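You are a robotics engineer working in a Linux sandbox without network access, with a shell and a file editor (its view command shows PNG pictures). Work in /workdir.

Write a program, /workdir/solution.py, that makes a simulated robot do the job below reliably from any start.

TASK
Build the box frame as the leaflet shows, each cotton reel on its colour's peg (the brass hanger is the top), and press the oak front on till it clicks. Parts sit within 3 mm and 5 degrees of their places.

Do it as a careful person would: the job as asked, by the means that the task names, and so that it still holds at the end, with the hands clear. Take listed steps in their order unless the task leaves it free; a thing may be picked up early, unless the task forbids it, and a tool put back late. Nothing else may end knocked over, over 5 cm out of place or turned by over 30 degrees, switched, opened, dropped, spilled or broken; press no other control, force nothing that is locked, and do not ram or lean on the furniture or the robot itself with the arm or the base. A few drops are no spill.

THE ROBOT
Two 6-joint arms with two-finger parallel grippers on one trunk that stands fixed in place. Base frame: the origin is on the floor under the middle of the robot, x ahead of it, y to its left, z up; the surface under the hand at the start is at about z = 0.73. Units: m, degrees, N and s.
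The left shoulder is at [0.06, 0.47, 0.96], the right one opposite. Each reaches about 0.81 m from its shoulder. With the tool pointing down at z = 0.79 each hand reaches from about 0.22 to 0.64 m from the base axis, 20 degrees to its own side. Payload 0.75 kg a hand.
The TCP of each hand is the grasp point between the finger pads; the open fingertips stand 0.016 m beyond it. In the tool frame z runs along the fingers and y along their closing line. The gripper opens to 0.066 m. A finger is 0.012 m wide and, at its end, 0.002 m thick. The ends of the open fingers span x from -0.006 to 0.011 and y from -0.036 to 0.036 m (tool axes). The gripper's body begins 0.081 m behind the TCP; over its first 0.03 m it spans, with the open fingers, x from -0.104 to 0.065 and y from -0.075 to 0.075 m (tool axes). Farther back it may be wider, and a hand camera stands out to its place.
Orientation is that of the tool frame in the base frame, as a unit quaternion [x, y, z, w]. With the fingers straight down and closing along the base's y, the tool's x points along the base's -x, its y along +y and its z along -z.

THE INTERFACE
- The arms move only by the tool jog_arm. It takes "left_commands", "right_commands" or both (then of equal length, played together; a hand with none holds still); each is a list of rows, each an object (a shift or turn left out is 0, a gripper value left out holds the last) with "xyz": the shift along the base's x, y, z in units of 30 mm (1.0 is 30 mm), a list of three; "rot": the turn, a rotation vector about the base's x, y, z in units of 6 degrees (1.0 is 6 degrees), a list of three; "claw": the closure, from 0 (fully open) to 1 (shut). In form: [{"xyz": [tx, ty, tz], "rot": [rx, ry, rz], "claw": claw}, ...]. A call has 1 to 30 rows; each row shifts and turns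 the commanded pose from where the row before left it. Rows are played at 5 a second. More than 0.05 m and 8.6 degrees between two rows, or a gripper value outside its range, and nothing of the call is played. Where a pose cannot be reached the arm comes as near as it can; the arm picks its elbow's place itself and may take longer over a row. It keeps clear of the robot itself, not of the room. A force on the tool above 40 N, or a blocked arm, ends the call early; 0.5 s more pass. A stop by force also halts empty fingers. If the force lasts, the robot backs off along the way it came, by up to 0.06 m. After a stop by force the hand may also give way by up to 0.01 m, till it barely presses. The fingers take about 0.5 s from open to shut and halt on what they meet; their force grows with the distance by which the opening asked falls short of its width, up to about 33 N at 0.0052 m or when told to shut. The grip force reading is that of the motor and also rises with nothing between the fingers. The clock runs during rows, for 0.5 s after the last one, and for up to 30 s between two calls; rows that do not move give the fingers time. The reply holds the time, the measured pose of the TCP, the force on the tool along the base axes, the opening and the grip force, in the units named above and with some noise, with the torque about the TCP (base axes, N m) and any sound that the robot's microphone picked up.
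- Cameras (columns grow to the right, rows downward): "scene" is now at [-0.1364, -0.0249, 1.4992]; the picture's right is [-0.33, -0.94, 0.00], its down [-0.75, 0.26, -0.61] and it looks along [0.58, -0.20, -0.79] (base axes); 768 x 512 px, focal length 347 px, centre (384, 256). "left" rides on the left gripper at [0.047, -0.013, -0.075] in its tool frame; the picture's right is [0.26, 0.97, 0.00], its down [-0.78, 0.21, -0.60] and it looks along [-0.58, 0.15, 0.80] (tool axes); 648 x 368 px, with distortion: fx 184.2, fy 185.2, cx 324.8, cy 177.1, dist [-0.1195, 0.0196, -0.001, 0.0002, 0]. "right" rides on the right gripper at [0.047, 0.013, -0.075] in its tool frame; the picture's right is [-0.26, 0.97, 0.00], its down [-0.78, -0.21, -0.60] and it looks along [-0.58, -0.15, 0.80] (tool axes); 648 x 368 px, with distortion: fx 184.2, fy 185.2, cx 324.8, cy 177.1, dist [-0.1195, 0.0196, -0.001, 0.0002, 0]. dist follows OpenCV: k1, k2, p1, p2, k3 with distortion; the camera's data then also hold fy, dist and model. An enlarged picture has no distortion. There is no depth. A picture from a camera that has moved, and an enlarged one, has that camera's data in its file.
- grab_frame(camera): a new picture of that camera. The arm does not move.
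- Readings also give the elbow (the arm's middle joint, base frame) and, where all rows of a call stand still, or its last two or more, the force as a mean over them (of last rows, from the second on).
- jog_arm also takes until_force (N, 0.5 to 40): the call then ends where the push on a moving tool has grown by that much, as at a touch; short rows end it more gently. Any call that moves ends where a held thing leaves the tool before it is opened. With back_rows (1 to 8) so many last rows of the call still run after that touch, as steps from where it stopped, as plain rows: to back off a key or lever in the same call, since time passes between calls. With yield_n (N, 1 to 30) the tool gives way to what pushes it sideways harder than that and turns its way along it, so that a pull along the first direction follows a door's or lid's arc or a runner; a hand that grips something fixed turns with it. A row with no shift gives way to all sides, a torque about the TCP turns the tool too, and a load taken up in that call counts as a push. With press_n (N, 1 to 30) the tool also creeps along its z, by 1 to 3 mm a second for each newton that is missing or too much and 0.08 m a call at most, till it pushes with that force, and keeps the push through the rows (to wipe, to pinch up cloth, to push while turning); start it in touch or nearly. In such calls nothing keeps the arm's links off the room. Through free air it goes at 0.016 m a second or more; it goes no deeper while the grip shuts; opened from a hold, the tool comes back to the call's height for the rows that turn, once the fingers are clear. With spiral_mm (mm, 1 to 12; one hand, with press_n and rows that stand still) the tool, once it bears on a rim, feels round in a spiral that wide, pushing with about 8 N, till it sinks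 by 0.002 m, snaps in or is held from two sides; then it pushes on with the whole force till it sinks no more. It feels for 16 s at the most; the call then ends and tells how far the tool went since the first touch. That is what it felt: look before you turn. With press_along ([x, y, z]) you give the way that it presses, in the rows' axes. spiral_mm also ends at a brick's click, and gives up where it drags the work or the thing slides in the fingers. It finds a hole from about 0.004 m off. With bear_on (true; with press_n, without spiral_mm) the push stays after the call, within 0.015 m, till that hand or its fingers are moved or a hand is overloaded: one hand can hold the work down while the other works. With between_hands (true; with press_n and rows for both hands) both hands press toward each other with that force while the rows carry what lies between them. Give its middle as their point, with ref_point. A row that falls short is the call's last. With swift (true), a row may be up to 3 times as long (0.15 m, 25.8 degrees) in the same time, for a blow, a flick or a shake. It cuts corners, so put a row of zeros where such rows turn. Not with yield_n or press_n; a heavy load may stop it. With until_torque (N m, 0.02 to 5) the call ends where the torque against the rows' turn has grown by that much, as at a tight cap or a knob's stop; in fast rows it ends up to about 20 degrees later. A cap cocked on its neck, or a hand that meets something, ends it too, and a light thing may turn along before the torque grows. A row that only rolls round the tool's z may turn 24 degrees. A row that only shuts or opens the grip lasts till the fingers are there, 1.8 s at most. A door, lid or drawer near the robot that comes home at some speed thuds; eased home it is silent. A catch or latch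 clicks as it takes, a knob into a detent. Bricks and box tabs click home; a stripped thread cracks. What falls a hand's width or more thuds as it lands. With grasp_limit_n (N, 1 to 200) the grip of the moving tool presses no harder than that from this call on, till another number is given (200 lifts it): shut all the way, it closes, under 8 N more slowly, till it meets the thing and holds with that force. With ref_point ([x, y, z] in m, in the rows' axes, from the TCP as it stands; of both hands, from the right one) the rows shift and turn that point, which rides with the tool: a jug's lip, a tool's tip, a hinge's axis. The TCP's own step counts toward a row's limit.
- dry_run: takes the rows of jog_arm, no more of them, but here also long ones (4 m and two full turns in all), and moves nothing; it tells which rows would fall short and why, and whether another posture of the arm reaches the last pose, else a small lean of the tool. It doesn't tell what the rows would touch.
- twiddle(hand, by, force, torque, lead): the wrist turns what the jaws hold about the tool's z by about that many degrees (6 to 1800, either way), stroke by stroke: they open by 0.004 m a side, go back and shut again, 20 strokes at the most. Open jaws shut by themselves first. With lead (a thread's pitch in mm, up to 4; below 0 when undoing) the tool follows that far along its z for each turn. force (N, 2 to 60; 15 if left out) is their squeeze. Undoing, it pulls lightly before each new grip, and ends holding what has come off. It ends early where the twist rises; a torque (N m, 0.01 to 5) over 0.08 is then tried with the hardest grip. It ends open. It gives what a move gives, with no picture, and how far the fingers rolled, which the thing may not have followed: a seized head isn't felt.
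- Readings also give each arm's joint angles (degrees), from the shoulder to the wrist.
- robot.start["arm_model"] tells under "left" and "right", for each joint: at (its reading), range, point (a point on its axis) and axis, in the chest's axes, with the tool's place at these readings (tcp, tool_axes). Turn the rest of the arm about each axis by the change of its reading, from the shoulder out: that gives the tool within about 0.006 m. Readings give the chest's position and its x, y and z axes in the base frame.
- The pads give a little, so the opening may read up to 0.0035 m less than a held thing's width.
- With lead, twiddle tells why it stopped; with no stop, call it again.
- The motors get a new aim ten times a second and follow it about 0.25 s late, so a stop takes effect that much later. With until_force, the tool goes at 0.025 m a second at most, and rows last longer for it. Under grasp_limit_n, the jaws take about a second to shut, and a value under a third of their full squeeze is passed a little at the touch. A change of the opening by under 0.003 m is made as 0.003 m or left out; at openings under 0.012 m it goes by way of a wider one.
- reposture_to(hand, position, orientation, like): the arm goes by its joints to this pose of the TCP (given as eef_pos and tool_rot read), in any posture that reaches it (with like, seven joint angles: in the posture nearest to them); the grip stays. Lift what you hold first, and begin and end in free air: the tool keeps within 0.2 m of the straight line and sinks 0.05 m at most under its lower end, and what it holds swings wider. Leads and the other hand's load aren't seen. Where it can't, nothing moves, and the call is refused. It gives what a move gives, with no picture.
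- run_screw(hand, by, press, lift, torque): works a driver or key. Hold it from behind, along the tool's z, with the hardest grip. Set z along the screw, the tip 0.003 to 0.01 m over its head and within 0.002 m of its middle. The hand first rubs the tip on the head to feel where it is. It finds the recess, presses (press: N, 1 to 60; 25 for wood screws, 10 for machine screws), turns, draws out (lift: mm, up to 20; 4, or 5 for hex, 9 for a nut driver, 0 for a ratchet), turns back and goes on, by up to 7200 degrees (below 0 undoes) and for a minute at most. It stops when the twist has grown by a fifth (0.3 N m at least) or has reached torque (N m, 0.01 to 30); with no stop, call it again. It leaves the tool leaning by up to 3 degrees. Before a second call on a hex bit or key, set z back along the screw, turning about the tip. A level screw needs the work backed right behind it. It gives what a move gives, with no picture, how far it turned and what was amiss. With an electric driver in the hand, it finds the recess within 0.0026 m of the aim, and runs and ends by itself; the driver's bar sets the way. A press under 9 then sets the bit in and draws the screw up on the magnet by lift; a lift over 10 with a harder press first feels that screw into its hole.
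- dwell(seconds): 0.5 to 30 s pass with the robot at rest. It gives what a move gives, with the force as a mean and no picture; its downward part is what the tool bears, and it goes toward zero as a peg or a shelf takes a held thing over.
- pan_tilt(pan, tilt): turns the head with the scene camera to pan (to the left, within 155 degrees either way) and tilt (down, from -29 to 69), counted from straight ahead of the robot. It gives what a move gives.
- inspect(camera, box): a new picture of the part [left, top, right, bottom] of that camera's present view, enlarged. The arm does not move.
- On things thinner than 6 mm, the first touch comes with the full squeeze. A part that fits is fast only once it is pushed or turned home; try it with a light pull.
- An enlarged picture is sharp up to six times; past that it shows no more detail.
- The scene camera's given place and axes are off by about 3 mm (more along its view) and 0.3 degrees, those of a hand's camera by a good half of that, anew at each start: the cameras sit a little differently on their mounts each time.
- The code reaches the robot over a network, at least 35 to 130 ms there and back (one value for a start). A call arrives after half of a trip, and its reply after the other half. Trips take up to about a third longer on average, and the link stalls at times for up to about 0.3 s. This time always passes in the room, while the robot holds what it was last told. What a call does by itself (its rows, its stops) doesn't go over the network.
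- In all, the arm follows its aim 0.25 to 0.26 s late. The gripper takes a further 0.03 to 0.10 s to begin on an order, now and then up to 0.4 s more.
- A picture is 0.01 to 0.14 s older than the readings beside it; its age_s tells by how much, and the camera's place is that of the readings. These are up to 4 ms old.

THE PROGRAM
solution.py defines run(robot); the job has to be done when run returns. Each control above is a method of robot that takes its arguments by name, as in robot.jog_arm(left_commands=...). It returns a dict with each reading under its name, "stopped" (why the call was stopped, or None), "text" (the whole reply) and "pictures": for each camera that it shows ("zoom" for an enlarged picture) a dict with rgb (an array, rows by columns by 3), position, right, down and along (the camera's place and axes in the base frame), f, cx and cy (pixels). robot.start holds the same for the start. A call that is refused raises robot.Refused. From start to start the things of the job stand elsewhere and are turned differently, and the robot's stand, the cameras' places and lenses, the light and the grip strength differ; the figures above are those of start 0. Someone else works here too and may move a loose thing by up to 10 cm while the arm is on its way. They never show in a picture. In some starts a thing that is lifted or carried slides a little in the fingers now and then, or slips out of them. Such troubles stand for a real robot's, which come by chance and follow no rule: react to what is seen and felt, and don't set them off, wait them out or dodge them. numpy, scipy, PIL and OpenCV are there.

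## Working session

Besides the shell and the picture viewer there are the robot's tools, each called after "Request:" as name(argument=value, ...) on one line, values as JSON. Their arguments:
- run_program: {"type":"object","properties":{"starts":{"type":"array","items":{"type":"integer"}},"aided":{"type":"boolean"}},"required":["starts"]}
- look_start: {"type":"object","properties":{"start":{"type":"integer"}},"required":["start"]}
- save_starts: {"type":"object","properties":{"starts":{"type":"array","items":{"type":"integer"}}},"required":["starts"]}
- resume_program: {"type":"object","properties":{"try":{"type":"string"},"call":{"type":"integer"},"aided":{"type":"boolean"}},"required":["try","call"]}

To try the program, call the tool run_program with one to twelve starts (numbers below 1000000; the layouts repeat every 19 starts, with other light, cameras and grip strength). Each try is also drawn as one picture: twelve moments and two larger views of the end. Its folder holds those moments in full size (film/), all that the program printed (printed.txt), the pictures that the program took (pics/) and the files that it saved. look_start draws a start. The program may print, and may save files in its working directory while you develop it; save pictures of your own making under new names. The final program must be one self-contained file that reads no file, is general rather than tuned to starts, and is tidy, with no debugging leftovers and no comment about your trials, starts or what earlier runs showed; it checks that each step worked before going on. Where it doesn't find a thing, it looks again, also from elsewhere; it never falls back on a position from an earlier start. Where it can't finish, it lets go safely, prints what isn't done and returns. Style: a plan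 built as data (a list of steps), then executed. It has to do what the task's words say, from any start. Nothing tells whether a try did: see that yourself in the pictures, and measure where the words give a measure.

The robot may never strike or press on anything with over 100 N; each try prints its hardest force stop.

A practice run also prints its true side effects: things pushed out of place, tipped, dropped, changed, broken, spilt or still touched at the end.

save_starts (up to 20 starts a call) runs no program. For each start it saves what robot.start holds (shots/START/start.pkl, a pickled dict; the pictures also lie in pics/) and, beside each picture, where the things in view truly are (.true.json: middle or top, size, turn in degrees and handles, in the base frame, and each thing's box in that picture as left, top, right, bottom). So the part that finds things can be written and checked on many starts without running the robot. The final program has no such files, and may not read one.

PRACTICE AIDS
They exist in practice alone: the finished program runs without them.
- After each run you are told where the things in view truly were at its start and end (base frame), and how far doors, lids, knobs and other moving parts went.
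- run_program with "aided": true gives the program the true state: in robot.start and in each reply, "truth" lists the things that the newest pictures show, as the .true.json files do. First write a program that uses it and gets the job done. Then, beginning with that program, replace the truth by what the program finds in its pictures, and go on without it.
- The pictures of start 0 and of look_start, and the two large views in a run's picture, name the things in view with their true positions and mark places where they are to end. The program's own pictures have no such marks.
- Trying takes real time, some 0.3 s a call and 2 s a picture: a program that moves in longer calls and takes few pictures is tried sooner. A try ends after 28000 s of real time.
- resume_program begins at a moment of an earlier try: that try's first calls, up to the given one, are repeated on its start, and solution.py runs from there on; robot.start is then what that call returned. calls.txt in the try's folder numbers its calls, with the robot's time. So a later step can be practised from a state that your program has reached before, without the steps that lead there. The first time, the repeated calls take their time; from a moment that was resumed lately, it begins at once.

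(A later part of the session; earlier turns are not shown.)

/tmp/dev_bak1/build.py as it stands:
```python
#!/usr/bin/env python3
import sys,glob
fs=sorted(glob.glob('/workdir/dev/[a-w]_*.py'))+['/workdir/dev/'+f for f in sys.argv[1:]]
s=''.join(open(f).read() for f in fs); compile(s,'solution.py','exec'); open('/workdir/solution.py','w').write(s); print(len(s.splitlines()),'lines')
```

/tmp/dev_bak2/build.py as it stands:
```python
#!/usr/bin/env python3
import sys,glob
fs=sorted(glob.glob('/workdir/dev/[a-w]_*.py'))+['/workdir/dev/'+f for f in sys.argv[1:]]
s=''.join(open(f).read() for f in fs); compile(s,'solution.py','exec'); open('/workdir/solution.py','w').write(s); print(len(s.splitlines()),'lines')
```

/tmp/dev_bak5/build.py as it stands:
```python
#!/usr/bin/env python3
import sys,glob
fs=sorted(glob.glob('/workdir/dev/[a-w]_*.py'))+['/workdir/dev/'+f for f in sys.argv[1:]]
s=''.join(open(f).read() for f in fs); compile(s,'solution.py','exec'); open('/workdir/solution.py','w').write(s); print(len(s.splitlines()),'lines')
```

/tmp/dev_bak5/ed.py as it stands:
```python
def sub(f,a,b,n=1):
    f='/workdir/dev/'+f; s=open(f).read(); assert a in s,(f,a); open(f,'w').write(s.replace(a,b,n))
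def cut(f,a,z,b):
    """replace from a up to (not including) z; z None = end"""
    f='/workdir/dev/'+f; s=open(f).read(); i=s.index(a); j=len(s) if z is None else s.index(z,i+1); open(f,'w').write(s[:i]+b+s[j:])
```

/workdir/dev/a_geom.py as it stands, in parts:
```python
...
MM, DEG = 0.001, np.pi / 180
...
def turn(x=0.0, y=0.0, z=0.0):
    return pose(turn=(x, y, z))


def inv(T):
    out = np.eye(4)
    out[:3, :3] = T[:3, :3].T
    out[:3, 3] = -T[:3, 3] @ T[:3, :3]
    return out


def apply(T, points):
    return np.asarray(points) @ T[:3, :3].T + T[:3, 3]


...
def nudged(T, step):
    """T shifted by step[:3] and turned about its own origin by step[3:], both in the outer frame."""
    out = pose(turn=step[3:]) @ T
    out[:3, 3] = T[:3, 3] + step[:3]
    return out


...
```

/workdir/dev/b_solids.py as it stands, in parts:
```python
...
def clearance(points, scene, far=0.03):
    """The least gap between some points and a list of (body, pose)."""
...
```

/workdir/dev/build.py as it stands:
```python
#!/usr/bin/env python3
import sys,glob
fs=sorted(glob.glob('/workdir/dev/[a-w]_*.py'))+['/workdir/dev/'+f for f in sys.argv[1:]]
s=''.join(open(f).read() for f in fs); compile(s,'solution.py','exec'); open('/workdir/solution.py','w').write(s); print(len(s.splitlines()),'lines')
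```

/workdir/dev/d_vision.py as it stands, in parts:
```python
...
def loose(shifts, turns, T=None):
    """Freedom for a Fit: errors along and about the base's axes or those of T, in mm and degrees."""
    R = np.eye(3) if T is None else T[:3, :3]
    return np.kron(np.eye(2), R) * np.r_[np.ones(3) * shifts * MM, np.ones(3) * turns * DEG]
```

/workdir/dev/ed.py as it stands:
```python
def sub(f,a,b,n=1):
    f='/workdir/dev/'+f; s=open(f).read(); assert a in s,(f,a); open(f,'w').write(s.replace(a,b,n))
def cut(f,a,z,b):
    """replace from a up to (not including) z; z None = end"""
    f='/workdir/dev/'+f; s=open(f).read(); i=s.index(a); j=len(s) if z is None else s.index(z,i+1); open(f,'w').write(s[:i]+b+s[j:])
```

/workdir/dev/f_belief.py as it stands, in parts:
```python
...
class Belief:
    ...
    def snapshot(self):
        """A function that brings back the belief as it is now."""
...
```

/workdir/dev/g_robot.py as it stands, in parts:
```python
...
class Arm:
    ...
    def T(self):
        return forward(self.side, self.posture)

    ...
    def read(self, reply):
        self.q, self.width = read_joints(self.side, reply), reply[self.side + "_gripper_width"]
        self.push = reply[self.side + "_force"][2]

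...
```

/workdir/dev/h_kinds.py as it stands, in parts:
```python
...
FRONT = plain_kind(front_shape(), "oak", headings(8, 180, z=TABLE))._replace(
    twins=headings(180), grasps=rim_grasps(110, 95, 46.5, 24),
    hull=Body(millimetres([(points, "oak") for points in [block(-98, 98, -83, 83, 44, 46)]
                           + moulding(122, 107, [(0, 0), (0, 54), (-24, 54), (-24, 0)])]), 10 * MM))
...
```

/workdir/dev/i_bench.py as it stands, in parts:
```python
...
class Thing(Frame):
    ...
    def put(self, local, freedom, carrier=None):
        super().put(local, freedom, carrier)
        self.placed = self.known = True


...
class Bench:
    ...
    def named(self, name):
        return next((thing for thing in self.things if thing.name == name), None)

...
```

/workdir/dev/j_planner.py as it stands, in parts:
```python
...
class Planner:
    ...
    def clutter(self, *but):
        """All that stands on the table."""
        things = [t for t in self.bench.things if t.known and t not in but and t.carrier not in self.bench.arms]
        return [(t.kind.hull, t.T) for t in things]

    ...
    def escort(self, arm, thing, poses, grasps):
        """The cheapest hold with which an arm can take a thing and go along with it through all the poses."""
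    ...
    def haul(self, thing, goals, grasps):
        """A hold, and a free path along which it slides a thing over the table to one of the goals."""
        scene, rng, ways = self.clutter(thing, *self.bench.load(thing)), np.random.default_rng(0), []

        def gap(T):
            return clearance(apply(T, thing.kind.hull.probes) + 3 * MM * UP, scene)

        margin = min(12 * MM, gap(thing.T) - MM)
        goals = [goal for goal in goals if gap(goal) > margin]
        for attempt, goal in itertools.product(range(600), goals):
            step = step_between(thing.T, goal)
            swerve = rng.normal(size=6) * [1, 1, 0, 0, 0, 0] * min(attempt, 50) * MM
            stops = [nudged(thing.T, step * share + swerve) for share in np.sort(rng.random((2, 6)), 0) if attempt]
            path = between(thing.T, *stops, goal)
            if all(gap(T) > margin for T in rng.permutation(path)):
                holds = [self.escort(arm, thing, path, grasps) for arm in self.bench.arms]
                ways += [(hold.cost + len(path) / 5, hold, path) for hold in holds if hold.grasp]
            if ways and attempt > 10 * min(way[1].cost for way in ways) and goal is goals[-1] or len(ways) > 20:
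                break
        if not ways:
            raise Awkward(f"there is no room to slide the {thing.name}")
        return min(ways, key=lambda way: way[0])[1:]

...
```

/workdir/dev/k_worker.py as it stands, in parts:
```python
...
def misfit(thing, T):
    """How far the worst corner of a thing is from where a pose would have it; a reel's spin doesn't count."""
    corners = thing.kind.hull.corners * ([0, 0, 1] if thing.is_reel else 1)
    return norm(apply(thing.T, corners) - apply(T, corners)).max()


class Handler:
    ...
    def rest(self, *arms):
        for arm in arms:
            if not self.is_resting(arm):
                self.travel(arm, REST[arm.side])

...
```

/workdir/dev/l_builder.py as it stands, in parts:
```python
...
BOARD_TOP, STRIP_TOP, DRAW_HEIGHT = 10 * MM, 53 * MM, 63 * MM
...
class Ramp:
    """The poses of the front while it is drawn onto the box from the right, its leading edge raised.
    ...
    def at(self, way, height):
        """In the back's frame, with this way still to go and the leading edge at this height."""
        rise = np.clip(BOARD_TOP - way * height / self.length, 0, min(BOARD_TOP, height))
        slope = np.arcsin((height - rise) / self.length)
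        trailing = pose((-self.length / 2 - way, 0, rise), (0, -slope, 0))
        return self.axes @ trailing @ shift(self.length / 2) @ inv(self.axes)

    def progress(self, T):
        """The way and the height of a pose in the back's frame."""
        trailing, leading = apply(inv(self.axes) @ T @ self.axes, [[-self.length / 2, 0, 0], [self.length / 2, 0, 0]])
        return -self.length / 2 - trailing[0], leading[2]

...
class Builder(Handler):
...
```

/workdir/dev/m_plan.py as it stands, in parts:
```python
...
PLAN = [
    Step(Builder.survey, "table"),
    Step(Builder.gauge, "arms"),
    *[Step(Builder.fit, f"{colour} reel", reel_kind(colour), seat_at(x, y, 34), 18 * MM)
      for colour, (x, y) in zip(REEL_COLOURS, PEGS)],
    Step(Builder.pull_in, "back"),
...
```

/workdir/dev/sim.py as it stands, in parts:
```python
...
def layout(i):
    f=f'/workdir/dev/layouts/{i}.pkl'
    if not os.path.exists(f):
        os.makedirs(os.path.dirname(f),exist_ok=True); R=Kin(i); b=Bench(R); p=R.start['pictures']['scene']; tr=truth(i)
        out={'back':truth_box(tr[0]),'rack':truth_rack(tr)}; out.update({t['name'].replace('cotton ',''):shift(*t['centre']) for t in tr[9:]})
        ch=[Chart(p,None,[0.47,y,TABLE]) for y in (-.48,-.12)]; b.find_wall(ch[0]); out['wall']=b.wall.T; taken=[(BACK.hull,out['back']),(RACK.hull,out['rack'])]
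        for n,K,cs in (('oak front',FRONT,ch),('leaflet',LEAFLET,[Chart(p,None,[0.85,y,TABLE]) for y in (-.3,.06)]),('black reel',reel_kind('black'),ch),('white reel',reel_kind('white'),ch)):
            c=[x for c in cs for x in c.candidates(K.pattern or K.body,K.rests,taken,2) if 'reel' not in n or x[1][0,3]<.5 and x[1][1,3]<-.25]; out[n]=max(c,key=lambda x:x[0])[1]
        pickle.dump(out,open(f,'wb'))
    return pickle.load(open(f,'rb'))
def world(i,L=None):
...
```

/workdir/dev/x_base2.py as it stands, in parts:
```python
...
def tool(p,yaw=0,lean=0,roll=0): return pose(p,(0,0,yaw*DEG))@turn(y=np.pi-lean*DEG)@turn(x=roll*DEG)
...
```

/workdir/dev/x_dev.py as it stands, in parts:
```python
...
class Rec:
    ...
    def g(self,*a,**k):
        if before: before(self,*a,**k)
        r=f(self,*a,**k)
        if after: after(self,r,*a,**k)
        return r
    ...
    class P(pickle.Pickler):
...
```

```bash
cd /workdir && cp solution.py /tmp/sol_038.py && rm -rf /tmp/dev_bak6 && cp -r dev /tmp/dev_bak6; ls runs/038_start126; ls runs/038_start126/pics | tail -4; tail -22 runs/038_start126/calls.txt | cut -c1-90
```

```text
calls.txt
film
film.png
pics
printed.txt
solution.py
693_zoom.json
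693_zoom.png
696_zoom.json
696_zoom.png
626 1136.5 s jog_arm
627 1139.8 s jog_arm
628 1140.0 s inspect
629 1140.3 s inspect
630 1144.5 s jog_arm
631 1144.6 s inspect
632 1145.2 s inspect
633 1149.0 s jog_arm
634 1149.2 s inspect
635 1149.8 s inspect
636 1152.3 s jog_arm
637 1152.4 s inspect
638 1152.8 s inspect
639 1154.3 s jog_arm
640 1154.4 s inspect
641 1154.8 s inspect
642 1156.7 s jog_arm
643 1159.4 s jog_arm
644 1159.5 s inspect
645 1161.2 s jog_arm
646 1163.8 s jog_arm
647 1168.9 s jog_arm
```

View /workdir/runs/038_start126/film.png

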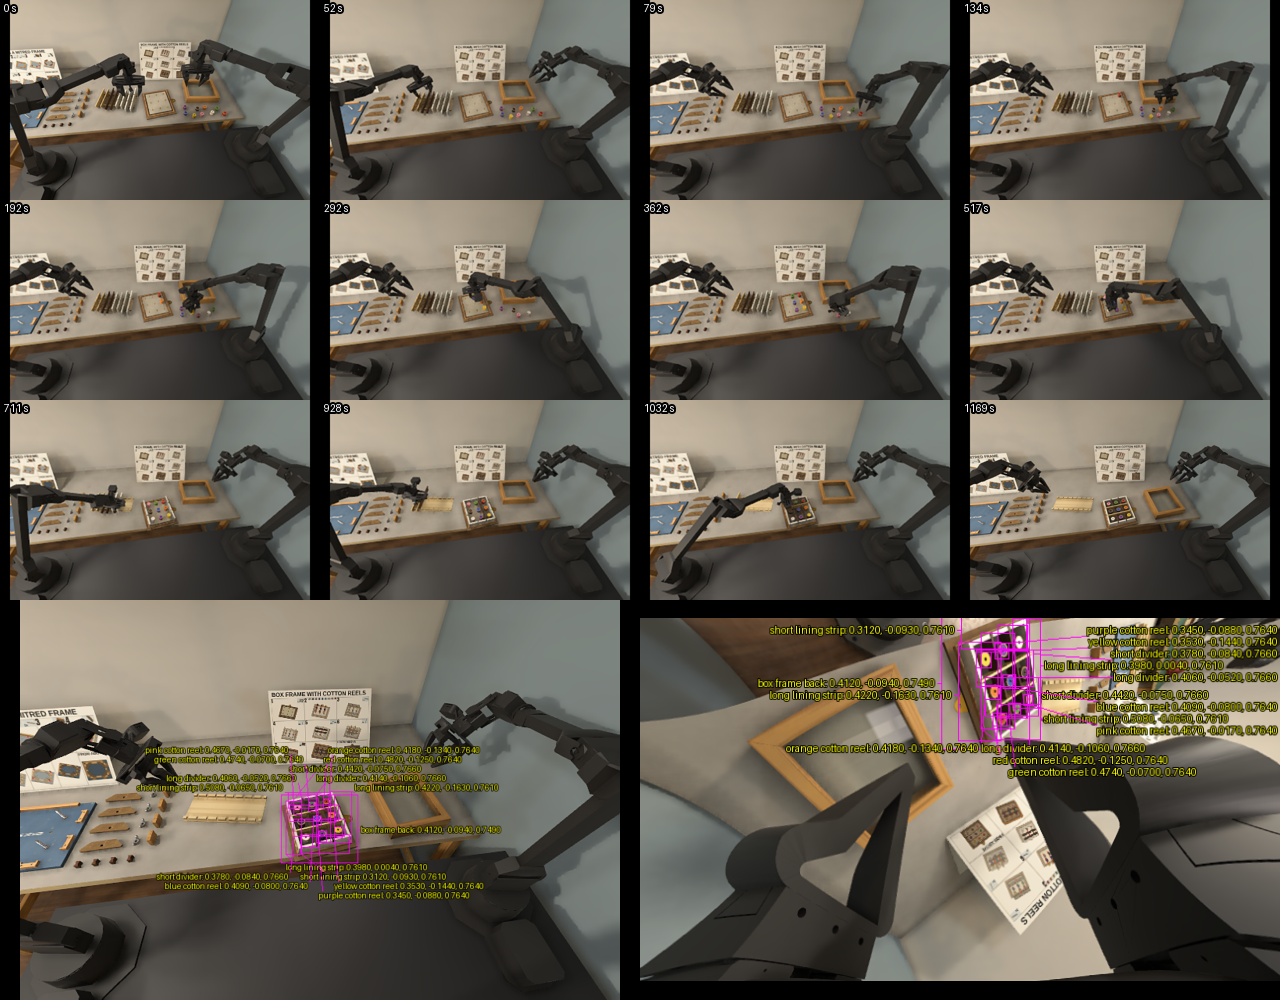

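```bash
cd /workdir && cat > /tmp/mc.py <<'EOF'
exec(open('/workdir/dev/sim.py').read())
import collections
lead=lambda q,l:0*q
N=int(os.environ.get('N',6))
for i in map(int,sys.argv[1:]):
    w,b,parts=world(i); w.rest(*b.arms); rng=np.random.default_rng(i); P=w.planner; front=b.named('oak front'); res=collections.Counter(); t0=time.time()
    def shove(thing,goals,grasps,within=.01):
        if min(misfit(thing,g) for g in goals)<within: return
        hold,path=P.haul(thing,goals,grasps)
        for _ in range(99):
            thing.local=nudged(path[-1],rng.normal(size=6)*[.005,.005,0,0,0,1.5*DEG])
            if misfit(thing,path[-1])<.01: break
    w.shove=shove; undo=b.belief.snapshot()
    for k in range(N):
        undo(); T=front.T
        for _ in range(50 if k%2 else 0):
            a=rng.uniform(0,7); r=rng.uniform(.03,.1); X=nudged(T,np.array([r*np.cos(a),r*np.sin(a),0,0,0,rng.uniform(-.4,.4)]))
            if clearance(apply(X,FRONT.hull.probes),P.clutter(front))>.005: front.local=X; break
        X=front.T
        try:
            for s in PLAN[2:21]:
                if s.action is Builder.fit: b.named(s.name).put(s.seat,loose(1,1),b.back)
                else:
                    for n in range(3):
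                        try: s.action(w,b.named(s.name),s); break
                        except Trouble:
                            if n==2: raise
            ramp=Ramp(b.back)
            if front.T[:3,0]@b.back.T[:3,0]<0: front.local=front.T@turn(z=np.pi)
            way,h=ramp.progress(inv(b.back.T)@front.T); handles=[g for g in FRONT.grasps if g.tool[:3,3]@ramp.axes[:3,0]>.07]
            hold=P.escort(b.right,front,[b.back.T@ramp.at(*x) for x in ((way,DRAW_HEIGHT),(0,DRAW_HEIGHT),(0,BOARD_TOP))],handles)
            res['ok' if hold.grasp else 'no draw']+=1
        except Trouble as e: res[f'{k}:'+str(e)[-9:]]+=1
    print(i,dict(res),round(time.time()-t0),flush=True)
EOF
(timeout 570 python /tmp/mc.py 12 0 1 2 3 4 5 6 7 8 > /tmp/k1.txt 2>&1 & timeout 570 python /tmp/mc.py 9 10 11 13 14 15 16 17 18 > /tmp/k2.txt 2>&1; wait); cat /tmp/k1.txt /tmp/k2.txt | cut -c1-150
```

```text
12 {'ok': 6} 8
0 {'ok': 6} 4
1 {'ok': 6} 3
2 {'ok': 6} 6
3 {'ok': 6} 8
4 {'ok': 6} 6
5 {'ok': 6} 3
6 {'ok': 6} 3
7 {'ok': 6} 3
8 {'ok': 4, '1: the back': 1, '2: the back': 1} 7
9 {'ok': 4, '4: the back': 1, '5: the back': 1} 9
10 {'ok': 6} 4
11 {'ok': 6} 6
13 {'ok': 6} 3
14 {'ok': 6} 5
15 {'ok': 6} 3
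16 {'ok': 6} 3
17 {'ok': 6} 5
18 {'ok': 6} 5
```

```bash
cd /workdir && N=30 timeout 100 python /tmp/mc.py 12 | cut -c1-200; python - <<'EOF'
exec(open('/workdir/dev/ed.py').read())
sub('j_planner.py','''        margin = min(12 * MM, gap(thing.T) - MM)
''','''        margin = min(np.clip(max(map(gap, goals)) - MM, 3 * MM, 12 * MM), gap(thing.T) - MM)
''')
EOF
export N=30; (timeout 470 python /tmp/mc.py 12 0 1 2 3 4 5 6 7 8 > /tmp/k1.txt 2>&1 & timeout 470 python /tmp/mc.py 9 10 11 13 14 15 16 17 18 > /tmp/k2.txt 2>&1; wait); cat /tmp/k1.txt /tmp/k2.txt | cut -c1-150
```

```text
12 {'ok': 26, '11: the back': 1, '15: the back': 1, '16: the back': 1, '19: the back': 1} 37
12 {'ok': 30} 43
0 {'ok': 30} 21
1 {'ok': 30} 17
2 {'ok': 30} 39
3 {'ok': 30} 44
4 {'ok': 30} 31
5 {'ok': 30} 17
6 {'ok': 30} 18
7 {'ok': 30} 17
8 {'ok': 30} 39
9 {'ok': 30} 53
10 {'ok': 30} 21
11 {'ok': 30} 29
13 {'ok': 30} 18
14 {'ok': 30} 28
15 {'ok': 30} 19
16 {'ok': 30} 19
17 {'ok': 30} 29
18 {'ok': 30} 25
```

```bash
cd /workdir && python dev/build.py && python /tmp/lint.py && diff /tmp/sol_038.py solution.py; cp solution.py /tmp/sol_039.py
```

```text
2077 lines
unused def run
1408c1408
<         margin = min(12 * MM, gap(thing.T) - MM)
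---
>         margin = min(np.clip(max(map(gap, goals)) - MM, 3 * MM, 12 * MM), gap(thing.T) - MM)
```

Request:
run_program(starts=[126,136,137,138,139,140,141,142,143,144,145,146])

```text
start 126: the program ran to its end; ended at 1877 s after 987 calls; force stops 0; side effects: none; picture: runs/039_start126/film.png
truly, at the start (base frame, m): box frame back middle [0.482, -0.075, 0.749], turned -172.0 degrees; long lining strip middle [0.514, 0.12, 0.757], turned -10.0 degrees; long lining strip middle [0.52, 0.155, 0.757], turned -10.0 degrees; short lining strip middle [0.526, 0.191, 0.757], turned -10.0 degrees; short lining strip middle [0.532, 0.226, 0.757], turned -10.0 degrees; long divider middle [0.538, 0.262, 0.752], turned -10.0 degrees; long divider middle [0.545, 0.297, 0.752], turned -10.0 degrees; short divider middle [0.551, 0.333, 0.752], turned -10.0 degrees; short divider middle [0.557, 0.368, 0.752], turned -10.0 degrees; red cotton reel middle [0.334, -0.512, 0.744], turned -99.0 degrees; orange cotton reel middle [0.398, -0.39, 0.744], turned -76.0 degrees; yellow cotton reel middle [0.337, -0.296, 0.744], turned -86.0 degrees; green cotton reel middle [0.379, -0.474, 0.744], turned -93.0 degrees; blue cotton reel middle [0.363, -0.242, 0.744], turned -93.0 degrees; purple cotton reel middle [0.416, -0.249, 0.744], turned -90.0 degrees; pink cotton reel middle [0.342, -0.352, 0.744], turned -88.0 degrees
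truly, at the end (base frame, m): box frame back middle [0.419, -0.181, 0.749], turned -172.0 degrees; long lining strip middle [0.43, -0.249, 0.761], turned 8.0 degrees; long lining strip middle [0.405, -0.083, 0.761], turned 8.0 degrees; short lining strip middle [0.515, -0.152, 0.761], turned -82.0 degrees; short lining strip middle [0.215, -0.038, 0.05], turned -75.0 degrees; long divider middle [0.421, -0.194, 0.766], turned 8.0 degrees; long divider middle [0.414, -0.139, 0.766], turned 8.0 degrees; short divider middle [0.45, -0.162, 0.766], turned -82.0 degrees; short divider middle [0.386, -0.171, 0.766], turned -82.0 degrees; red cotton reel middle [0.489, -0.212, 0.764], turned -179.0 degrees; orange cotton reel middle [0.425, -0.221, 0.764], turned -67.0 degrees; yellow cotton reel middle [0.36, -0.23, 0.764], turned -78.0 degrees; green cotton reel middle [0.482, -0.157, 0.764], turned 33.0 degrees; blue cotton reel middle [0.417, -0.166, 0.764], turned 77.0 degrees; purple cotton reel middle [0.353, -0.175, 0.764], turned 1.0 degrees; pink cotton reel middle [0.474, -0.103, 0.764], turned 0.0 degrees
The box frame is built, and its front has clicked home.

start 136: the program ran to its end; ended at 1408 s after 766 calls; force stops 0; side effects: none; picture: runs/039_start136/film.png
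truly, at the start (base frame, m): box frame back middle [0.524, -0.053, 0.749], turned -90.0 degrees; long lining strip middle [0.497, 0.144, 0.757], turned 20.0 degrees; long lining strip middle [0.485, 0.178, 0.757], turned 20.0 degrees; short lining strip middle [0.473, 0.211, 0.757], turned 20.0 degrees; short lining strip middle [0.461, 0.245, 0.757], turned 20.0 degrees; long divider middle [0.449, 0.279, 0.752], turned 20.0 degrees; long divider middle [0.436, 0.313, 0.752], turned 20.0 degrees; short divider middle [0.424, 0.347, 0.752], turned 20.0 degrees; short divider middle [0.412, 0.381, 0.752], turned 20.0 degrees; red cotton reel middle [0.337, -0.507, 0.744], turned -113.0 degrees; orange cotton reel middle [0.408, -0.385, 0.744], turned -90.0 degrees; yellow cotton reel middle [0.331, -0.307, 0.744], turned -78.0 degrees; green cotton reel middle [0.4, -0.435, 0.744], turned -81.0 degrees; blue cotton reel middle [0.358, -0.161, 0.744], turned -144.0 degrees; purple cotton reel middle [0.401, -0.281, 0.744], turned -66.0 degrees; pink cotton reel middle [0.364, -0.368, 0.744], turned -89.0 degrees
truly, at the end (base frame, m): box frame back middle [0.431, -0.169, 0.749], turned -90.0 degrees; long lining strip middle [0.501, -0.169, 0.761], turned -90.0 degrees; long lining strip middle [0.332, -0.17, 0.761], turned 91.0 degrees; short lining strip middle [0.415, -0.07, 0.761], turned 0.0 degrees; short lining strip middle [0.417, -0.268, 0.761], turned -180.0 degrees; long divider middle [0.444, -0.169, 0.766], turned 91.0 degrees; long divider middle [0.389, -0.17, 0.766], turned 91.0 degrees; short divider middle [0.416, -0.137, 0.766], turned -180.0 degrees; short divider middle [0.417, -0.202, 0.766], turned -180.0 degrees; red cotton reel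 middle [0.47, -0.104, 0.764], turned 8.0 degrees; orange cotton reel middle [0.471, -0.168, 0.764], turned 2.0 degrees; yellow cotton reel middle [0.472, -0.233, 0.764], turned 163.0 degrees; green cotton reel middle [0.416, -0.104, 0.764], turned 7.0 degrees; blue cotton reel middle [0.416, -0.169, 0.764], turned -22.0 degrees; purple cotton reel middle [0.417, -0.235, 0.764], turned 108.0 degrees; pink cotton reel middle [0.361, -0.105, 0.764], turned -179.0 degrees
The box frame is built, and its front has clicked home.

start 137: the program ran to its end; ended at 1292 s after 769 calls; force stops 0; side effects: none; picture: runs/039_start137/film.png
truly, at the start (base frame, m): box frame back middle [0.464, -0.082, 0.749], turned -88.0 degrees; long lining strip middle [0.49, 0.14, 0.757], turned -20.0 degrees; long lining strip middle [0.502, 0.174, 0.757], turned -20.0 degrees; short lining strip middle [0.514, 0.208, 0.757], turned -20.0 degrees; short lining strip middle [0.527, 0.242, 0.757], turned -20.0 degrees; long divider middle [0.539, 0.275, 0.752], turned -20.0 degrees; long divider middle [0.552, 0.309, 0.752], turned -20.0 degrees; short divider middle [0.564, 0.343, 0.752], turned -20.0 degrees; short divider middle [0.577, 0.377, 0.752], turned -20.0 degrees; red cotton reel middle [0.429, -0.488, 0.744], turned -85.0 degrees; orange cotton reel middle [0.434, -0.378, 0.744], turned -94.0 degrees; yellow cotton reel middle [0.364, -0.288, 0.744], turned -86.0 degrees; green cotton reel middle [0.407, -0.423, 0.744], turned -74.0 degrees; blue cotton reel middle [0.349, -0.242, 0.744], turned -90.0 degrees; purple cotton reel middle [0.424, -0.245, 0.744], turned -102.0 degrees; pink cotton reel middle [0.351, -0.368, 0.744], turned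 154.0 degrees
truly, at the end (base frame, m): box frame back middle [0.437, -0.165, 0.749], turned -88.0 degrees; long lining strip middle [0.507, -0.163, 0.761], turned -88.0 degrees; long lining strip middle [0.339, -0.168, 0.761], turned -88.0 degrees; short lining strip middle [0.419, -0.066, 0.761], turned 2.0 degrees; short lining strip middle [0.426, -0.264, 0.761], turned -178.0 degrees; long divider middle [0.451, -0.165, 0.766], turned -88.0 degrees; long divider middle [0.396, -0.167, 0.766], turned 92.0 degrees; short divider middle [0.422, -0.133, 0.766], turned 2.0 degrees; short divider middle [0.424, -0.198, 0.766], turned 2.0 degrees; red cotton reel middle [0.475, -0.098, 0.764], turned -111.0 degrees; orange cotton reel middle [0.477, -0.163, 0.764], turned -47.0 degrees; yellow cotton reel middle [0.479, -0.228, 0.764], turned 144.0 degrees; green cotton reel middle [0.421, -0.1, 0.764], turned 130.0 degrees; blue cotton reel middle [0.422, -0.165, 0.764], turned -10.0 degrees; purple cotton reel middle [0.425, -0.231, 0.764], turned 20.0 degrees; pink cotton reel middle [0.366, -0.102, 0.764], turned -20.0 degrees
The box frame is built, and its front has clicked home.

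start 138: the program ran to its end; ended at 1307 s after 757 calls; force stops 0; side effects: none; picture: runs/039_start138/film.png
truly, at the start (base frame, m): box frame back middle [0.435, -0.069, 0.749], turned -87.0 degrees; long lining strip middle [0.443, 0.125, 0.757], turned 15.0 degrees; long lining strip middle [0.434, 0.16, 0.757], turned 15.0 degrees; short lining strip middle [0.424, 0.195, 0.757], turned 15.0 degrees; short lining strip middle [0.415, 0.23, 0.757], turned 15.0 degrees; long divider middle [0.406, 0.265, 0.752], turned 15.0 degrees; long divider middle [0.397, 0.299, 0.752], turned 15.0 degrees; short divider middle [0.387, 0.334, 0.752], turned 15.0 degrees; short divider middle [0.378, 0.369, 0.752], turned 15.0 degrees; red cotton reel middle [0.304, -0.527, 0.744], turned -116.0 degrees; orange cotton reel middle [0.322, -0.39, 0.744], turned -97.0 degrees; yellow cotton reel middle [0.263, -0.313, 0.744], turned -82.0 degrees; green cotton reel middle [0.239, -0.472, 0.744], turned -102.0 degrees; blue cotton reel middle [0.249, -0.228, 0.744], turned -122.0 degrees; purple cotton reel middle [0.322, -0.272, 0.744], turned -89.0 degrees; pink cotton reel middle [0.255, -0.358, 0.744], turned 1.0 degrees
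truly, at the end (base frame, m): box frame back middle [0.439, -0.168, 0.749], turned -87.0 degrees; long lining strip middle [0.508, -0.164, 0.761], turned -87.0 degrees; long lining strip middle [0.34, -0.175, 0.761], turned 93.0 degrees; short lining strip middle [0.418, -0.07, 0.761], turned -176.0 degrees; short lining strip middle [0.43, -0.268, 0.761], turned -176.0 degrees; long divider middle [0.451, -0.168, 0.766], turned 93.0 degrees; long divider middle [0.396, -0.172, 0.766], turned 94.0 degrees; short divider middle [0.422, -0.137, 0.766], turned -176.0 degrees; short divider middle [0.426, -0.202, 0.766], turned 4.0 degrees; red cotton reel middle [0.475, -0.101, 0.764], turned 51.0 degrees; orange cotton reel middle [0.479, -0.165, 0.764], turned 84.0 degrees; yellow cotton reel middle [0.483, -0.231, 0.764], turned 72.0 degrees; green cotton reel middle [0.42, -0.104, 0.764], turned 85.0 degrees; blue cotton reel middle [0.424, -0.169, 0.764], turned -45.0 degrees; purple cotton reel middle [0.428, -0.235, 0.764], turned -125.0 degrees; pink cotton reel middle [0.366, -0.107, 0.764], turned -108.0 degrees
The box frame is built, and its front has clicked home.

start 139: the program ran to its end; ended at 1321 s after 753 calls; force stops 0; side effects: none; picture: runs/039_start139/film.png
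truly, at the start (base frame, m): box frame back middle [0.446, -0.063, 0.749], turned -86.0 degrees; long lining strip middle [0.431, 0.11, 0.757], turned 6.0 degrees; long lining strip middle [0.428, 0.146, 0.757], turned 6.0 degrees; short lining strip middle [0.424, 0.182, 0.757], turned 6.0 degrees; short lining strip middle [0.421, 0.218, 0.757], turned 6.0 degrees; long divider middle [0.417, 0.254, 0.752], turned 6.0 degrees; long divider middle [0.414, 0.289, 0.752], turned 6.0 degrees; short divider middle [0.41, 0.325, 0.752], turned 6.0 degrees; short divider middle [0.407, 0.361, 0.752], turned 6.0 degrees; red cotton reel middle [0.297, -0.5, 0.744], turned -101.0 degrees; orange cotton reel middle [0.349, -0.389, 0.744], turned -95.0 degrees; yellow cotton reel middle [0.303, -0.309, 0.744], turned -80.0 degrees; green cotton reel middle [0.349, -0.457, 0.744], turned -87.0 degrees; blue cotton reel middle [0.298, -0.26, 0.744], turned -108.0 degrees; purple cotton reel middle [0.361, -0.238, 0.744], turned -103.0 degrees; pink cotton reel middle [0.285, -0.365, 0.744], turned -101.0 degrees
truly, at the end (base frame, m): box frame back middle [0.437, -0.162, 0.749], turned -86.0 degrees; long lining strip middle [0.506, -0.157, 0.761], turned -86.0 degrees; long lining strip middle [0.339, -0.169, 0.761], turned 94.0 degrees; short lining strip middle [0.415, -0.064, 0.761], turned -176.0 degrees; short lining strip middle [0.429, -0.262, 0.761], turned -176.0 degrees; long divider middle [0.449, -0.161, 0.766], turned 94.0 degrees; long divider middle [0.394, -0.165, 0.766], turned 94.0 degrees; short divider middle [0.42, -0.131, 0.766], turned -176.0 degrees; short divider middle [0.424, -0.196, 0.766], turned 4.0 degrees; red cotton reel middle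 [0.473, -0.094, 0.764], turned 119.0 degrees; orange cotton reel middle [0.477, -0.158, 0.764], turned 163.0 degrees; yellow cotton reel middle [0.482, -0.223, 0.764], turned 28.0 degrees; green cotton reel middle [0.418, -0.097, 0.764], turned 112.0 degrees; blue cotton reel middle [0.422, -0.162, 0.764], turned 27.0 degrees; purple cotton reel middle [0.427, -0.228, 0.764], turned -148.0 degrees; pink cotton reel middle [0.363, -0.102, 0.764], turned 75.0 degrees
The box frame is built, and its front has clicked home.

start 140: the program ran to its end; ended at 1430 s after 764 calls; force stops 0; side effects: none; picture: runs/039_start140/film.png
truly, at the start (base frame, m): box frame back middle [0.386, -0.116, 0.749], turned -79.0 degrees; long lining strip middle [0.374, 0.069, 0.757], turned -10.0 degrees; long lining strip middle [0.38, 0.104, 0.757], turned -10.0 degrees; short lining strip middle [0.387, 0.14, 0.757], turned -10.0 degrees; short lining strip middle [0.393, 0.175, 0.757], turned -10.0 degrees; long divider middle [0.399, 0.211, 0.752], turned -10.0 degrees; long divider middle [0.405, 0.246, 0.752], turned -10.0 degrees; short divider middle [0.412, 0.282, 0.752], turned -10.0 degrees; short divider middle [0.418, 0.317, 0.752], turned -10.0 degrees; red cotton reel middle [0.262, -0.564, 0.744], turned -92.0 degrees; orange cotton reel middle [0.311, -0.44, 0.744], turned -88.0 degrees; yellow cotton reel middle [0.256, -0.333, 0.744], turned -101.0 degrees; green cotton reel middle [0.299, -0.494, 0.744], turned -85.0 degrees; blue cotton reel middle [0.251, -0.289, 0.744], turned -89.0 degrees; purple cotton reel middle [0.304, -0.304, 0.744], turned -91.0 degrees; pink cotton reel middle [0.265, -0.41, 0.744], turned -84.0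 degrees
truly, at the end (base frame, m): box frame back middle [0.435, -0.165, 0.749], turned -79.0 degrees; long lining strip middle [0.504, -0.153, 0.761], turned -79.0 degrees; long lining strip middle [0.338, -0.184, 0.761], turned -79.0 degrees; short lining strip middle [0.403, -0.07, 0.761], turned -169.0 degrees; short lining strip middle [0.44, -0.266, 0.761], turned -169.0 degrees; long divider middle [0.449, -0.163, 0.766], turned 101.0 degrees; long divider middle [0.395, -0.174, 0.766], turned 101.0 degrees; short divider middle [0.416, -0.137, 0.766], turned -169.0 degrees; short divider middle [0.428, -0.2, 0.766], turned -169.0 degrees; red cotton reel middle [0.463, -0.094, 0.764], turned -160.0 degrees; orange cotton reel middle [0.475, -0.157, 0.764], turned -61.0 degrees; yellow cotton reel middle [0.487, -0.221, 0.764], turned -29.0 degrees; green cotton reel middle [0.409, -0.104, 0.764], turned -59.0 degrees; blue cotton reel middle [0.421, -0.168, 0.764], turned -70.0 degrees; purple cotton reel middle [0.433, -0.233, 0.764], turned -53.0 degrees; pink cotton reel middle [0.355, -0.114, 0.764], turned -44.0 degrees
The box frame is built, and its front has clicked home.

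start 141: the program ran to its end; ended at 1400 s after 826 calls; force stops 0; side effects: none; picture: runs/039_start141/film.png
truly, at the start (base frame, m): box frame back middle [0.492, -0.109, 0.749], turned -173.0 degrees; long lining strip middle [0.429, 0.105, 0.757], turned 16.0 degrees; long lining strip middle [0.419, 0.139, 0.757], turned 16.0 degrees; short lining strip middle [0.409, 0.174, 0.757], turned 16.0 degrees; short lining strip middle [0.399, 0.209, 0.757], turned 16.0 degrees; long divider middle [0.389, 0.243, 0.752], turned 16.0 degrees; long divider middle [0.379, 0.278, 0.752], turned 16.0 degrees; short divider middle [0.369, 0.312, 0.752], turned 16.0 degrees; short divider middle [0.359, 0.347, 0.752], turned 16.0 degrees; red cotton reel middle [0.354, -0.549, 0.744], turned 50.0 degrees; orange cotton reel middle [0.358, -0.424, 0.744], turned 165.0 degrees; yellow cotton reel middle [0.28, -0.35, 0.744], turned -95.0 degrees; green cotton reel middle [0.288, -0.518, 0.744], turned -112.0 degrees; blue cotton reel middle [0.299, -0.231, 0.744], turned -121.0 degrees; purple cotton reel middle [0.341, -0.285, 0.744], turned -77.0 degrees; pink cotton reel middle [0.304, -0.398, 0.744], turned -80.0 degrees
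truly, at the end (base frame, m): box frame back middle [0.422, -0.176, 0.749], turned -173.0 degrees; long lining strip middle [0.431, -0.245, 0.761], turned 7.0 degrees; long lining strip middle [0.41, -0.078, 0.761], turned -173.0 degrees; short lining strip middle [0.519, -0.149, 0.761], turned 97.0 degrees; short lining strip middle [0.322, -0.175, 0.761], turned 97.0 degrees; long divider middle [0.424, -0.189, 0.766], turned 7.0 degrees; long divider middle [0.417, -0.135, 0.766], turned 7.0 degrees; short divider middle [0.453, -0.158, 0.766], turned 97.0 degrees; short divider middle [0.388, -0.166, 0.766], turned 97.0 degrees; red cotton reel middle [0.492, -0.207, 0.764], turned -46.0 degrees; orange cotton reel middle [0.428, -0.216, 0.764], turned 137.0 degrees; yellow cotton reel middle [0.363, -0.224, 0.764], turned -103.0 degrees; green cotton reel middle [0.485, -0.153, 0.764], turned 107.0 degrees; blue cotton reel middle [0.42, -0.162, 0.764], turned 103.0 degrees; purple cotton reel middle [0.356, -0.17, 0.764], turned -175.0 degrees; pink cotton reel middle [0.478, -0.098, 0.764], turned -149.0 degrees
The box frame is built, and its front has clicked home.

start 142: the program ran to its end; ended at 1323 s after 774 calls; force stops 0; side effects: none; picture: runs/039_start142/film.png
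truly, at the start (base frame, m): box frame back middle [0.493, -0.065, 0.749], turned -179.0 degrees; long lining strip middle [0.518, 0.118, 0.757], turned -19.0 degrees; long lining strip middle [0.53, 0.152, 0.757], turned -19.0 degrees; short lining strip middle [0.542, 0.186, 0.757], turned -19.0 degrees; short lining strip middle [0.553, 0.22, 0.757], turned -19.0 degrees; long divider middle [0.565, 0.254, 0.752], turned -19.0 degrees; long divider middle [0.577, 0.288, 0.752], turned -19.0 degrees; short divider middle [0.589, 0.322, 0.752], turned -19.0 degrees; short divider middle [0.601, 0.356, 0.752], turned -19.0 degrees; red cotton reel middle [0.357, -0.473, 0.744], turned -65.0 degrees; orange cotton reel middle [0.402, -0.371, 0.744], turned -102.0 degrees; yellow cotton reel middle [0.34, -0.294, 0.744], turned -108.0 degrees; green cotton reel middle [0.413, -0.443, 0.744], turned -90.0 degrees; blue cotton reel middle [0.348, -0.236, 0.744], turned -87.0 degrees; purple cotton reel middle [0.401, -0.258, 0.744], turned -101.0 degrees; pink cotton reel middle [0.339, -0.344, 0.744], turned -94.0 degrees
truly, at the end (base frame, m): box frame back middle [0.418, -0.179, 0.749], turned -179.0 degrees; long lining strip middle [0.42, -0.249, 0.761], turned 2.0 degrees; long lining strip middle [0.415, -0.08, 0.761], turned 2.0 degrees; short lining strip middle [0.517, -0.162, 0.761], turned -89.0 degrees; short lining strip middle [0.319, -0.168, 0.761], turned -88.0 degrees; long divider middle [0.418, -0.193, 0.766], turned 2.0 degrees; long divider middle [0.417, -0.138, 0.766], turned 2.0 degrees; short divider middle [0.45, -0.164, 0.766], turned -88.0 degrees; short divider middle [0.385, -0.166, 0.766], turned -89.0 degrees; red cotton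 reel middle [0.484, -0.218, 0.764], turned 88.0 degrees; orange cotton reel middle [0.419, -0.22, 0.764], turned 68.0 degrees; yellow cotton reel middle [0.354, -0.221, 0.764], turned -92.0 degrees; green cotton reel middle [0.483, -0.163, 0.764], turned 22.0 degrees; blue cotton reel middle [0.418, -0.164, 0.764], turned 160.0 degrees; purple cotton reel middle [0.353, -0.166, 0.764], turned -9.0 degrees; pink cotton reel middle [0.482, -0.108, 0.764], turned 22.0 degrees
The box frame is built, and its front has clicked home.

start 143: the program ran to its end; ended at 1257 s after 755 calls; force stops 0; side effects: none; picture: runs/039_start143/film.png
truly, at the start (base frame, m): box frame back middle [0.417, -0.067, 0.749], turned -89.0 degrees; long lining strip middle [0.399, 0.125, 0.757], turned 3.0 degrees; long lining strip middle [0.397, 0.161, 0.757], turned 3.0 degrees; short lining strip middle [0.396, 0.197, 0.757], turned 3.0 degrees; short lining strip middle [0.394, 0.233, 0.757], turned 3.0 degrees; long divider middle [0.392, 0.268, 0.752], turned 3.0 degrees; long divider middle [0.391, 0.304, 0.752], turned 3.0 degrees; short divider middle [0.389, 0.34, 0.752], turned 3.0 degrees; short divider middle [0.387, 0.376, 0.752], turned 3.0 degrees; red cotton reel middle [0.297, -0.506, 0.744], turned -95.0 degrees; orange cotton reel middle [0.382, -0.371, 0.744], turned 13.0 degrees; yellow cotton reel middle [0.312, -0.307, 0.744], turned -106.0 degrees; green cotton reel middle [0.344, -0.482, 0.744], turned -88.0 degrees; blue cotton reel middle [0.288, -0.24, 0.744], turned -93.0 degrees; purple cotton reel middle [0.369, -0.255, 0.744], turned -66.0 degrees; pink cotton reel middle [0.29, -0.356, 0.744], turned -92.0 degrees
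truly, at the end (base frame, m): box frame back middle [0.433, -0.168, 0.749], turned -89.0 degrees; long lining strip middle [0.503, -0.167, 0.761], turned -89.0 degrees; long lining strip middle [0.334, -0.169, 0.761], turned -89.0 degrees; short lining strip middle [0.417, -0.069, 0.761], turned 1.0 degrees; short lining strip middle [0.42, -0.267, 0.761], turned -179.0 degrees; long divider middle [0.446, -0.168, 0.766], turned 91.0 degrees; long divider middle [0.391, -0.169, 0.766], turned 91.0 degrees; short divider middle [0.418, -0.136, 0.766], turned -179.0 degrees; short divider middle [0.419, -0.201, 0.766], turned 1.0 degrees; red cotton reel middle [0.472, -0.102, 0.764], turned 118.0 degrees; orange cotton reel middle [0.473, -0.167, 0.764], turned 69.0 degrees; yellow cotton reel middle [0.474, -0.232, 0.764], turned -90.0 degrees; green cotton reel middle [0.418, -0.103, 0.764], turned -177.0 degrees; blue cotton reel middle [0.418, -0.168, 0.764], turned -108.0 degrees; purple cotton reel middle [0.419, -0.233, 0.764], turned 54.0 degrees; pink cotton reel middle [0.363, -0.103, 0.764], turned 75.0 degrees
The box frame is built, and its front has clicked home.

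start 144: the program ran to its end; ended at 1471 s after 808 calls; force stops 0; side effects: none; picture: runs/039_start144/film.png
truly, at the start (base frame, m): box frame back middle [0.445, -0.069, 0.749], turned -180.0 degrees; long lining strip middle [0.452, 0.101, 0.757], turned 9.0 degrees; long lining strip middle [0.446, 0.136, 0.757], turned 9.0 degrees; short lining strip middle [0.441, 0.172, 0.757], turned 9.0 degrees; short lining strip middle [0.435, 0.207, 0.757], turned 9.0 degrees; long divider middle [0.43, 0.243, 0.752], turned 9.0 degrees; long divider middle [0.424, 0.278, 0.752], turned 9.0 degrees; short divider middle [0.418, 0.314, 0.752], turned 9.0 degrees; short divider middle [0.413, 0.35, 0.752], turned 9.0 degrees; red cotton reel middle [0.352, -0.468, 0.744], turned -85.0 degrees; orange cotton reel middle [0.411, -0.386, 0.744], turned -93.0 degrees; yellow cotton reel middle [0.342, -0.288, 0.744], turned -74.0 degrees; green cotton reel middle [0.413, -0.466, 0.744], turned -97.0 degrees; blue cotton reel middle [0.344, -0.243, 0.744], turned -92.0 degrees; purple cotton reel middle [0.398, -0.259, 0.744], turned 67.0 degrees; pink cotton reel middle [0.337, -0.347, 0.744], turned -89.0 degrees
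truly, at the end (base frame, m): box frame back middle [0.417, -0.182, 0.749], turned 179.0 degrees; long lining strip middle [0.416, -0.252, 0.761], turned -1.0 degrees; long lining strip middle [0.418, -0.084, 0.761], turned 179.0 degrees; short lining strip middle [0.517, -0.169, 0.761], turned 89.0 degrees; short lining strip middle [0.319, -0.167, 0.761], turned -90.0 degrees; long divider middle [0.417, -0.195, 0.766], turned 179.0 degrees; long divider middle [0.417, -0.14, 0.766], turned 179.0 degrees; short divider middle [0.45, -0.168, 0.766], turned 89.0 degrees; short divider middle [0.385, -0.168, 0.766], turned 90.0 degrees; red cotton reel middle [0.482, -0.223, 0.764], turned 175.0 degrees; orange cotton reel middle [0.417, -0.222, 0.764], turned -4.0 degrees; yellow cotton reel middle [0.352, -0.222, 0.764], turned -90.0 degrees; green cotton reel middle [0.482, -0.168, 0.764], turned 9.0 degrees; blue cotton reel middle [0.417, -0.167, 0.764], turned 131.0 degrees; purple cotton reel middle [0.353, -0.167, 0.764], turned -60.0 degrees; pink cotton reel middle [0.483, -0.113, 0.764], turned 22.0 degrees
The box frame is built, and its front has clicked home.

start 145: the program ran to its end; ended at 1363 s after 784 calls; force stops 0; side effects: none; picture: runs/039_start145/film.png
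truly, at the start (base frame, m): box frame back middle [0.482, -0.075, 0.749], turned -172.0 degrees; long lining strip middle [0.514, 0.12, 0.757], turned -10.0 degrees; long lining strip middle [0.52, 0.155, 0.757], turned -10.0 degrees; short lining strip middle [0.526, 0.191, 0.757], turned -10.0 degrees; short lining strip middle [0.532, 0.226, 0.757], turned -10.0 degrees; long divider middle [0.538, 0.262, 0.752], turned -10.0 degrees; long divider middle [0.545, 0.297, 0.752], turned -10.0 degrees; short divider middle [0.551, 0.333, 0.752], turned -10.0 degrees; short divider middle [0.557, 0.368, 0.752], turned -10.0 degrees; red cotton reel middle [0.334, -0.512, 0.744], turned -99.0 degrees; orange cotton reel middle [0.398, -0.39, 0.744], turned -76.0 degrees; yellow cotton reel middle [0.337, -0.296, 0.744], turned -86.0 degrees; green cotton reel middle [0.379, -0.474, 0.744], turned -93.0 degrees; blue cotton reel middle [0.363, -0.242, 0.744], turned -93.0 degrees; purple cotton reel middle [0.416, -0.249, 0.744], turned -90.0 degrees; pink cotton reel middle [0.342, -0.352, 0.744], turned -88.0 degrees
truly, at the end (base frame, m): box frame back middle [0.421, -0.177, 0.749], turned -172.0 degrees; long lining strip middle [0.431, -0.246, 0.761], turned 8.0 degrees; long lining strip middle [0.408, -0.079, 0.761], turned 8.0 degrees; short lining strip middle [0.517, -0.149, 0.761], turned -82.0 degrees; short lining strip middle [0.321, -0.176, 0.761], turned -82.0 degrees; long divider middle [0.423, -0.19, 0.766], turned 8.0 degrees; long divider middle [0.416, -0.136, 0.766], turned 8.0 degrees; short divider middle [0.452, -0.158, 0.766], turned -82.0 degrees; short divider middle [0.387, -0.168, 0.766], turned -82.0 degrees; red cotton reel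 middle [0.491, -0.208, 0.764], turned -180.0 degrees; orange cotton reel middle [0.427, -0.217, 0.764], turned 58.0 degrees; yellow cotton reel middle [0.363, -0.227, 0.764], turned -74.0 degrees; green cotton reel middle [0.483, -0.153, 0.764], turned 35.0 degrees; blue cotton reel middle [0.419, -0.162, 0.764], turned 61.0 degrees; purple cotton reel middle [0.355, -0.172, 0.764], turned 30.0 degrees; pink cotton reel middle [0.475, -0.099, 0.764], turned -1.0 degrees
The box frame is built, and its front has clicked home.

start 146: the program ran to its end; ended at 1214 s after 732 calls; force stops 0; side effects: none; picture: runs/039_start146/film.png
truly, at the start (base frame, m): box frame back middle [0.437, -0.135, 0.749], turned -93.0 degrees; long lining strip middle [0.395, 0.043, 0.757], turned 9.0 degrees; long lining strip middle [0.389, 0.078, 0.757], turned 9.0 degrees; short lining strip middle [0.384, 0.114, 0.757], turned 9.0 degrees; short lining strip middle [0.378, 0.149, 0.757], turned 9.0 degrees; long divider middle [0.372, 0.185, 0.752], turned 9.0 degrees; long divider middle [0.367, 0.221, 0.752], turned 9.0 degrees; short divider middle [0.361, 0.256, 0.752], turned 9.0 degrees; short divider middle [0.355, 0.292, 0.752], turned 9.0 degrees; red cotton reel middle [0.248, -0.522, 0.744], turned 137.0 degrees; orange cotton reel middle [0.306, -0.43, 0.744], turned -67.0 degrees; yellow cotton reel middle [0.243, -0.334, 0.744], turned -95.0 degrees; green cotton reel middle [0.322, -0.501, 0.744], turned -113.0 degrees; blue cotton reel middle [0.255, -0.242, 0.744], turned -104.0 degrees; purple cotton reel middle [0.293, -0.303, 0.744], turned 70.0 degrees; pink cotton reel middle [0.246, -0.387, 0.744], turned -122.0 degrees
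truly, at the end (base frame, m): box frame back middle [0.43, -0.164, 0.749], turned -93.0 degrees; long lining strip middle [0.5, -0.168, 0.761], turned 87.0 degrees; long lining strip middle [0.331, -0.159, 0.761], turned 87.0 degrees; short lining strip middle [0.42, -0.064, 0.761], turned 177.0 degrees; short lining strip middle [0.41, -0.262, 0.761], turned 177.0 degrees; long divider middle [0.442, -0.165, 0.766], turned 87.0 degrees; long divider middle [0.387, -0.162, 0.766], turned 87.0 degrees; short divider middle [0.416, -0.131, 0.766], turned 177.0 degrees; short divider middle [0.413, -0.196, 0.766], turned 177.0 degrees; red cotton reel middle [0.473, -0.101, 0.764], turned 13.0 degrees; orange cotton reel middle [0.47, -0.166, 0.764], turned 4.0 degrees; yellow cotton reel middle [0.467, -0.23, 0.764], turned -97.0 degrees; green cotton reel middle [0.419, -0.098, 0.764], turned -56.0 degrees; blue cotton reel middle [0.415, -0.163, 0.764], turned -92.0 degrees; purple cotton reel middle [0.412, -0.229, 0.764], turned 88.0 degrees; pink cotton reel middle [0.364, -0.095, 0.764], turned -70.0 degrees
The box frame is built, and its front has clicked home.
```

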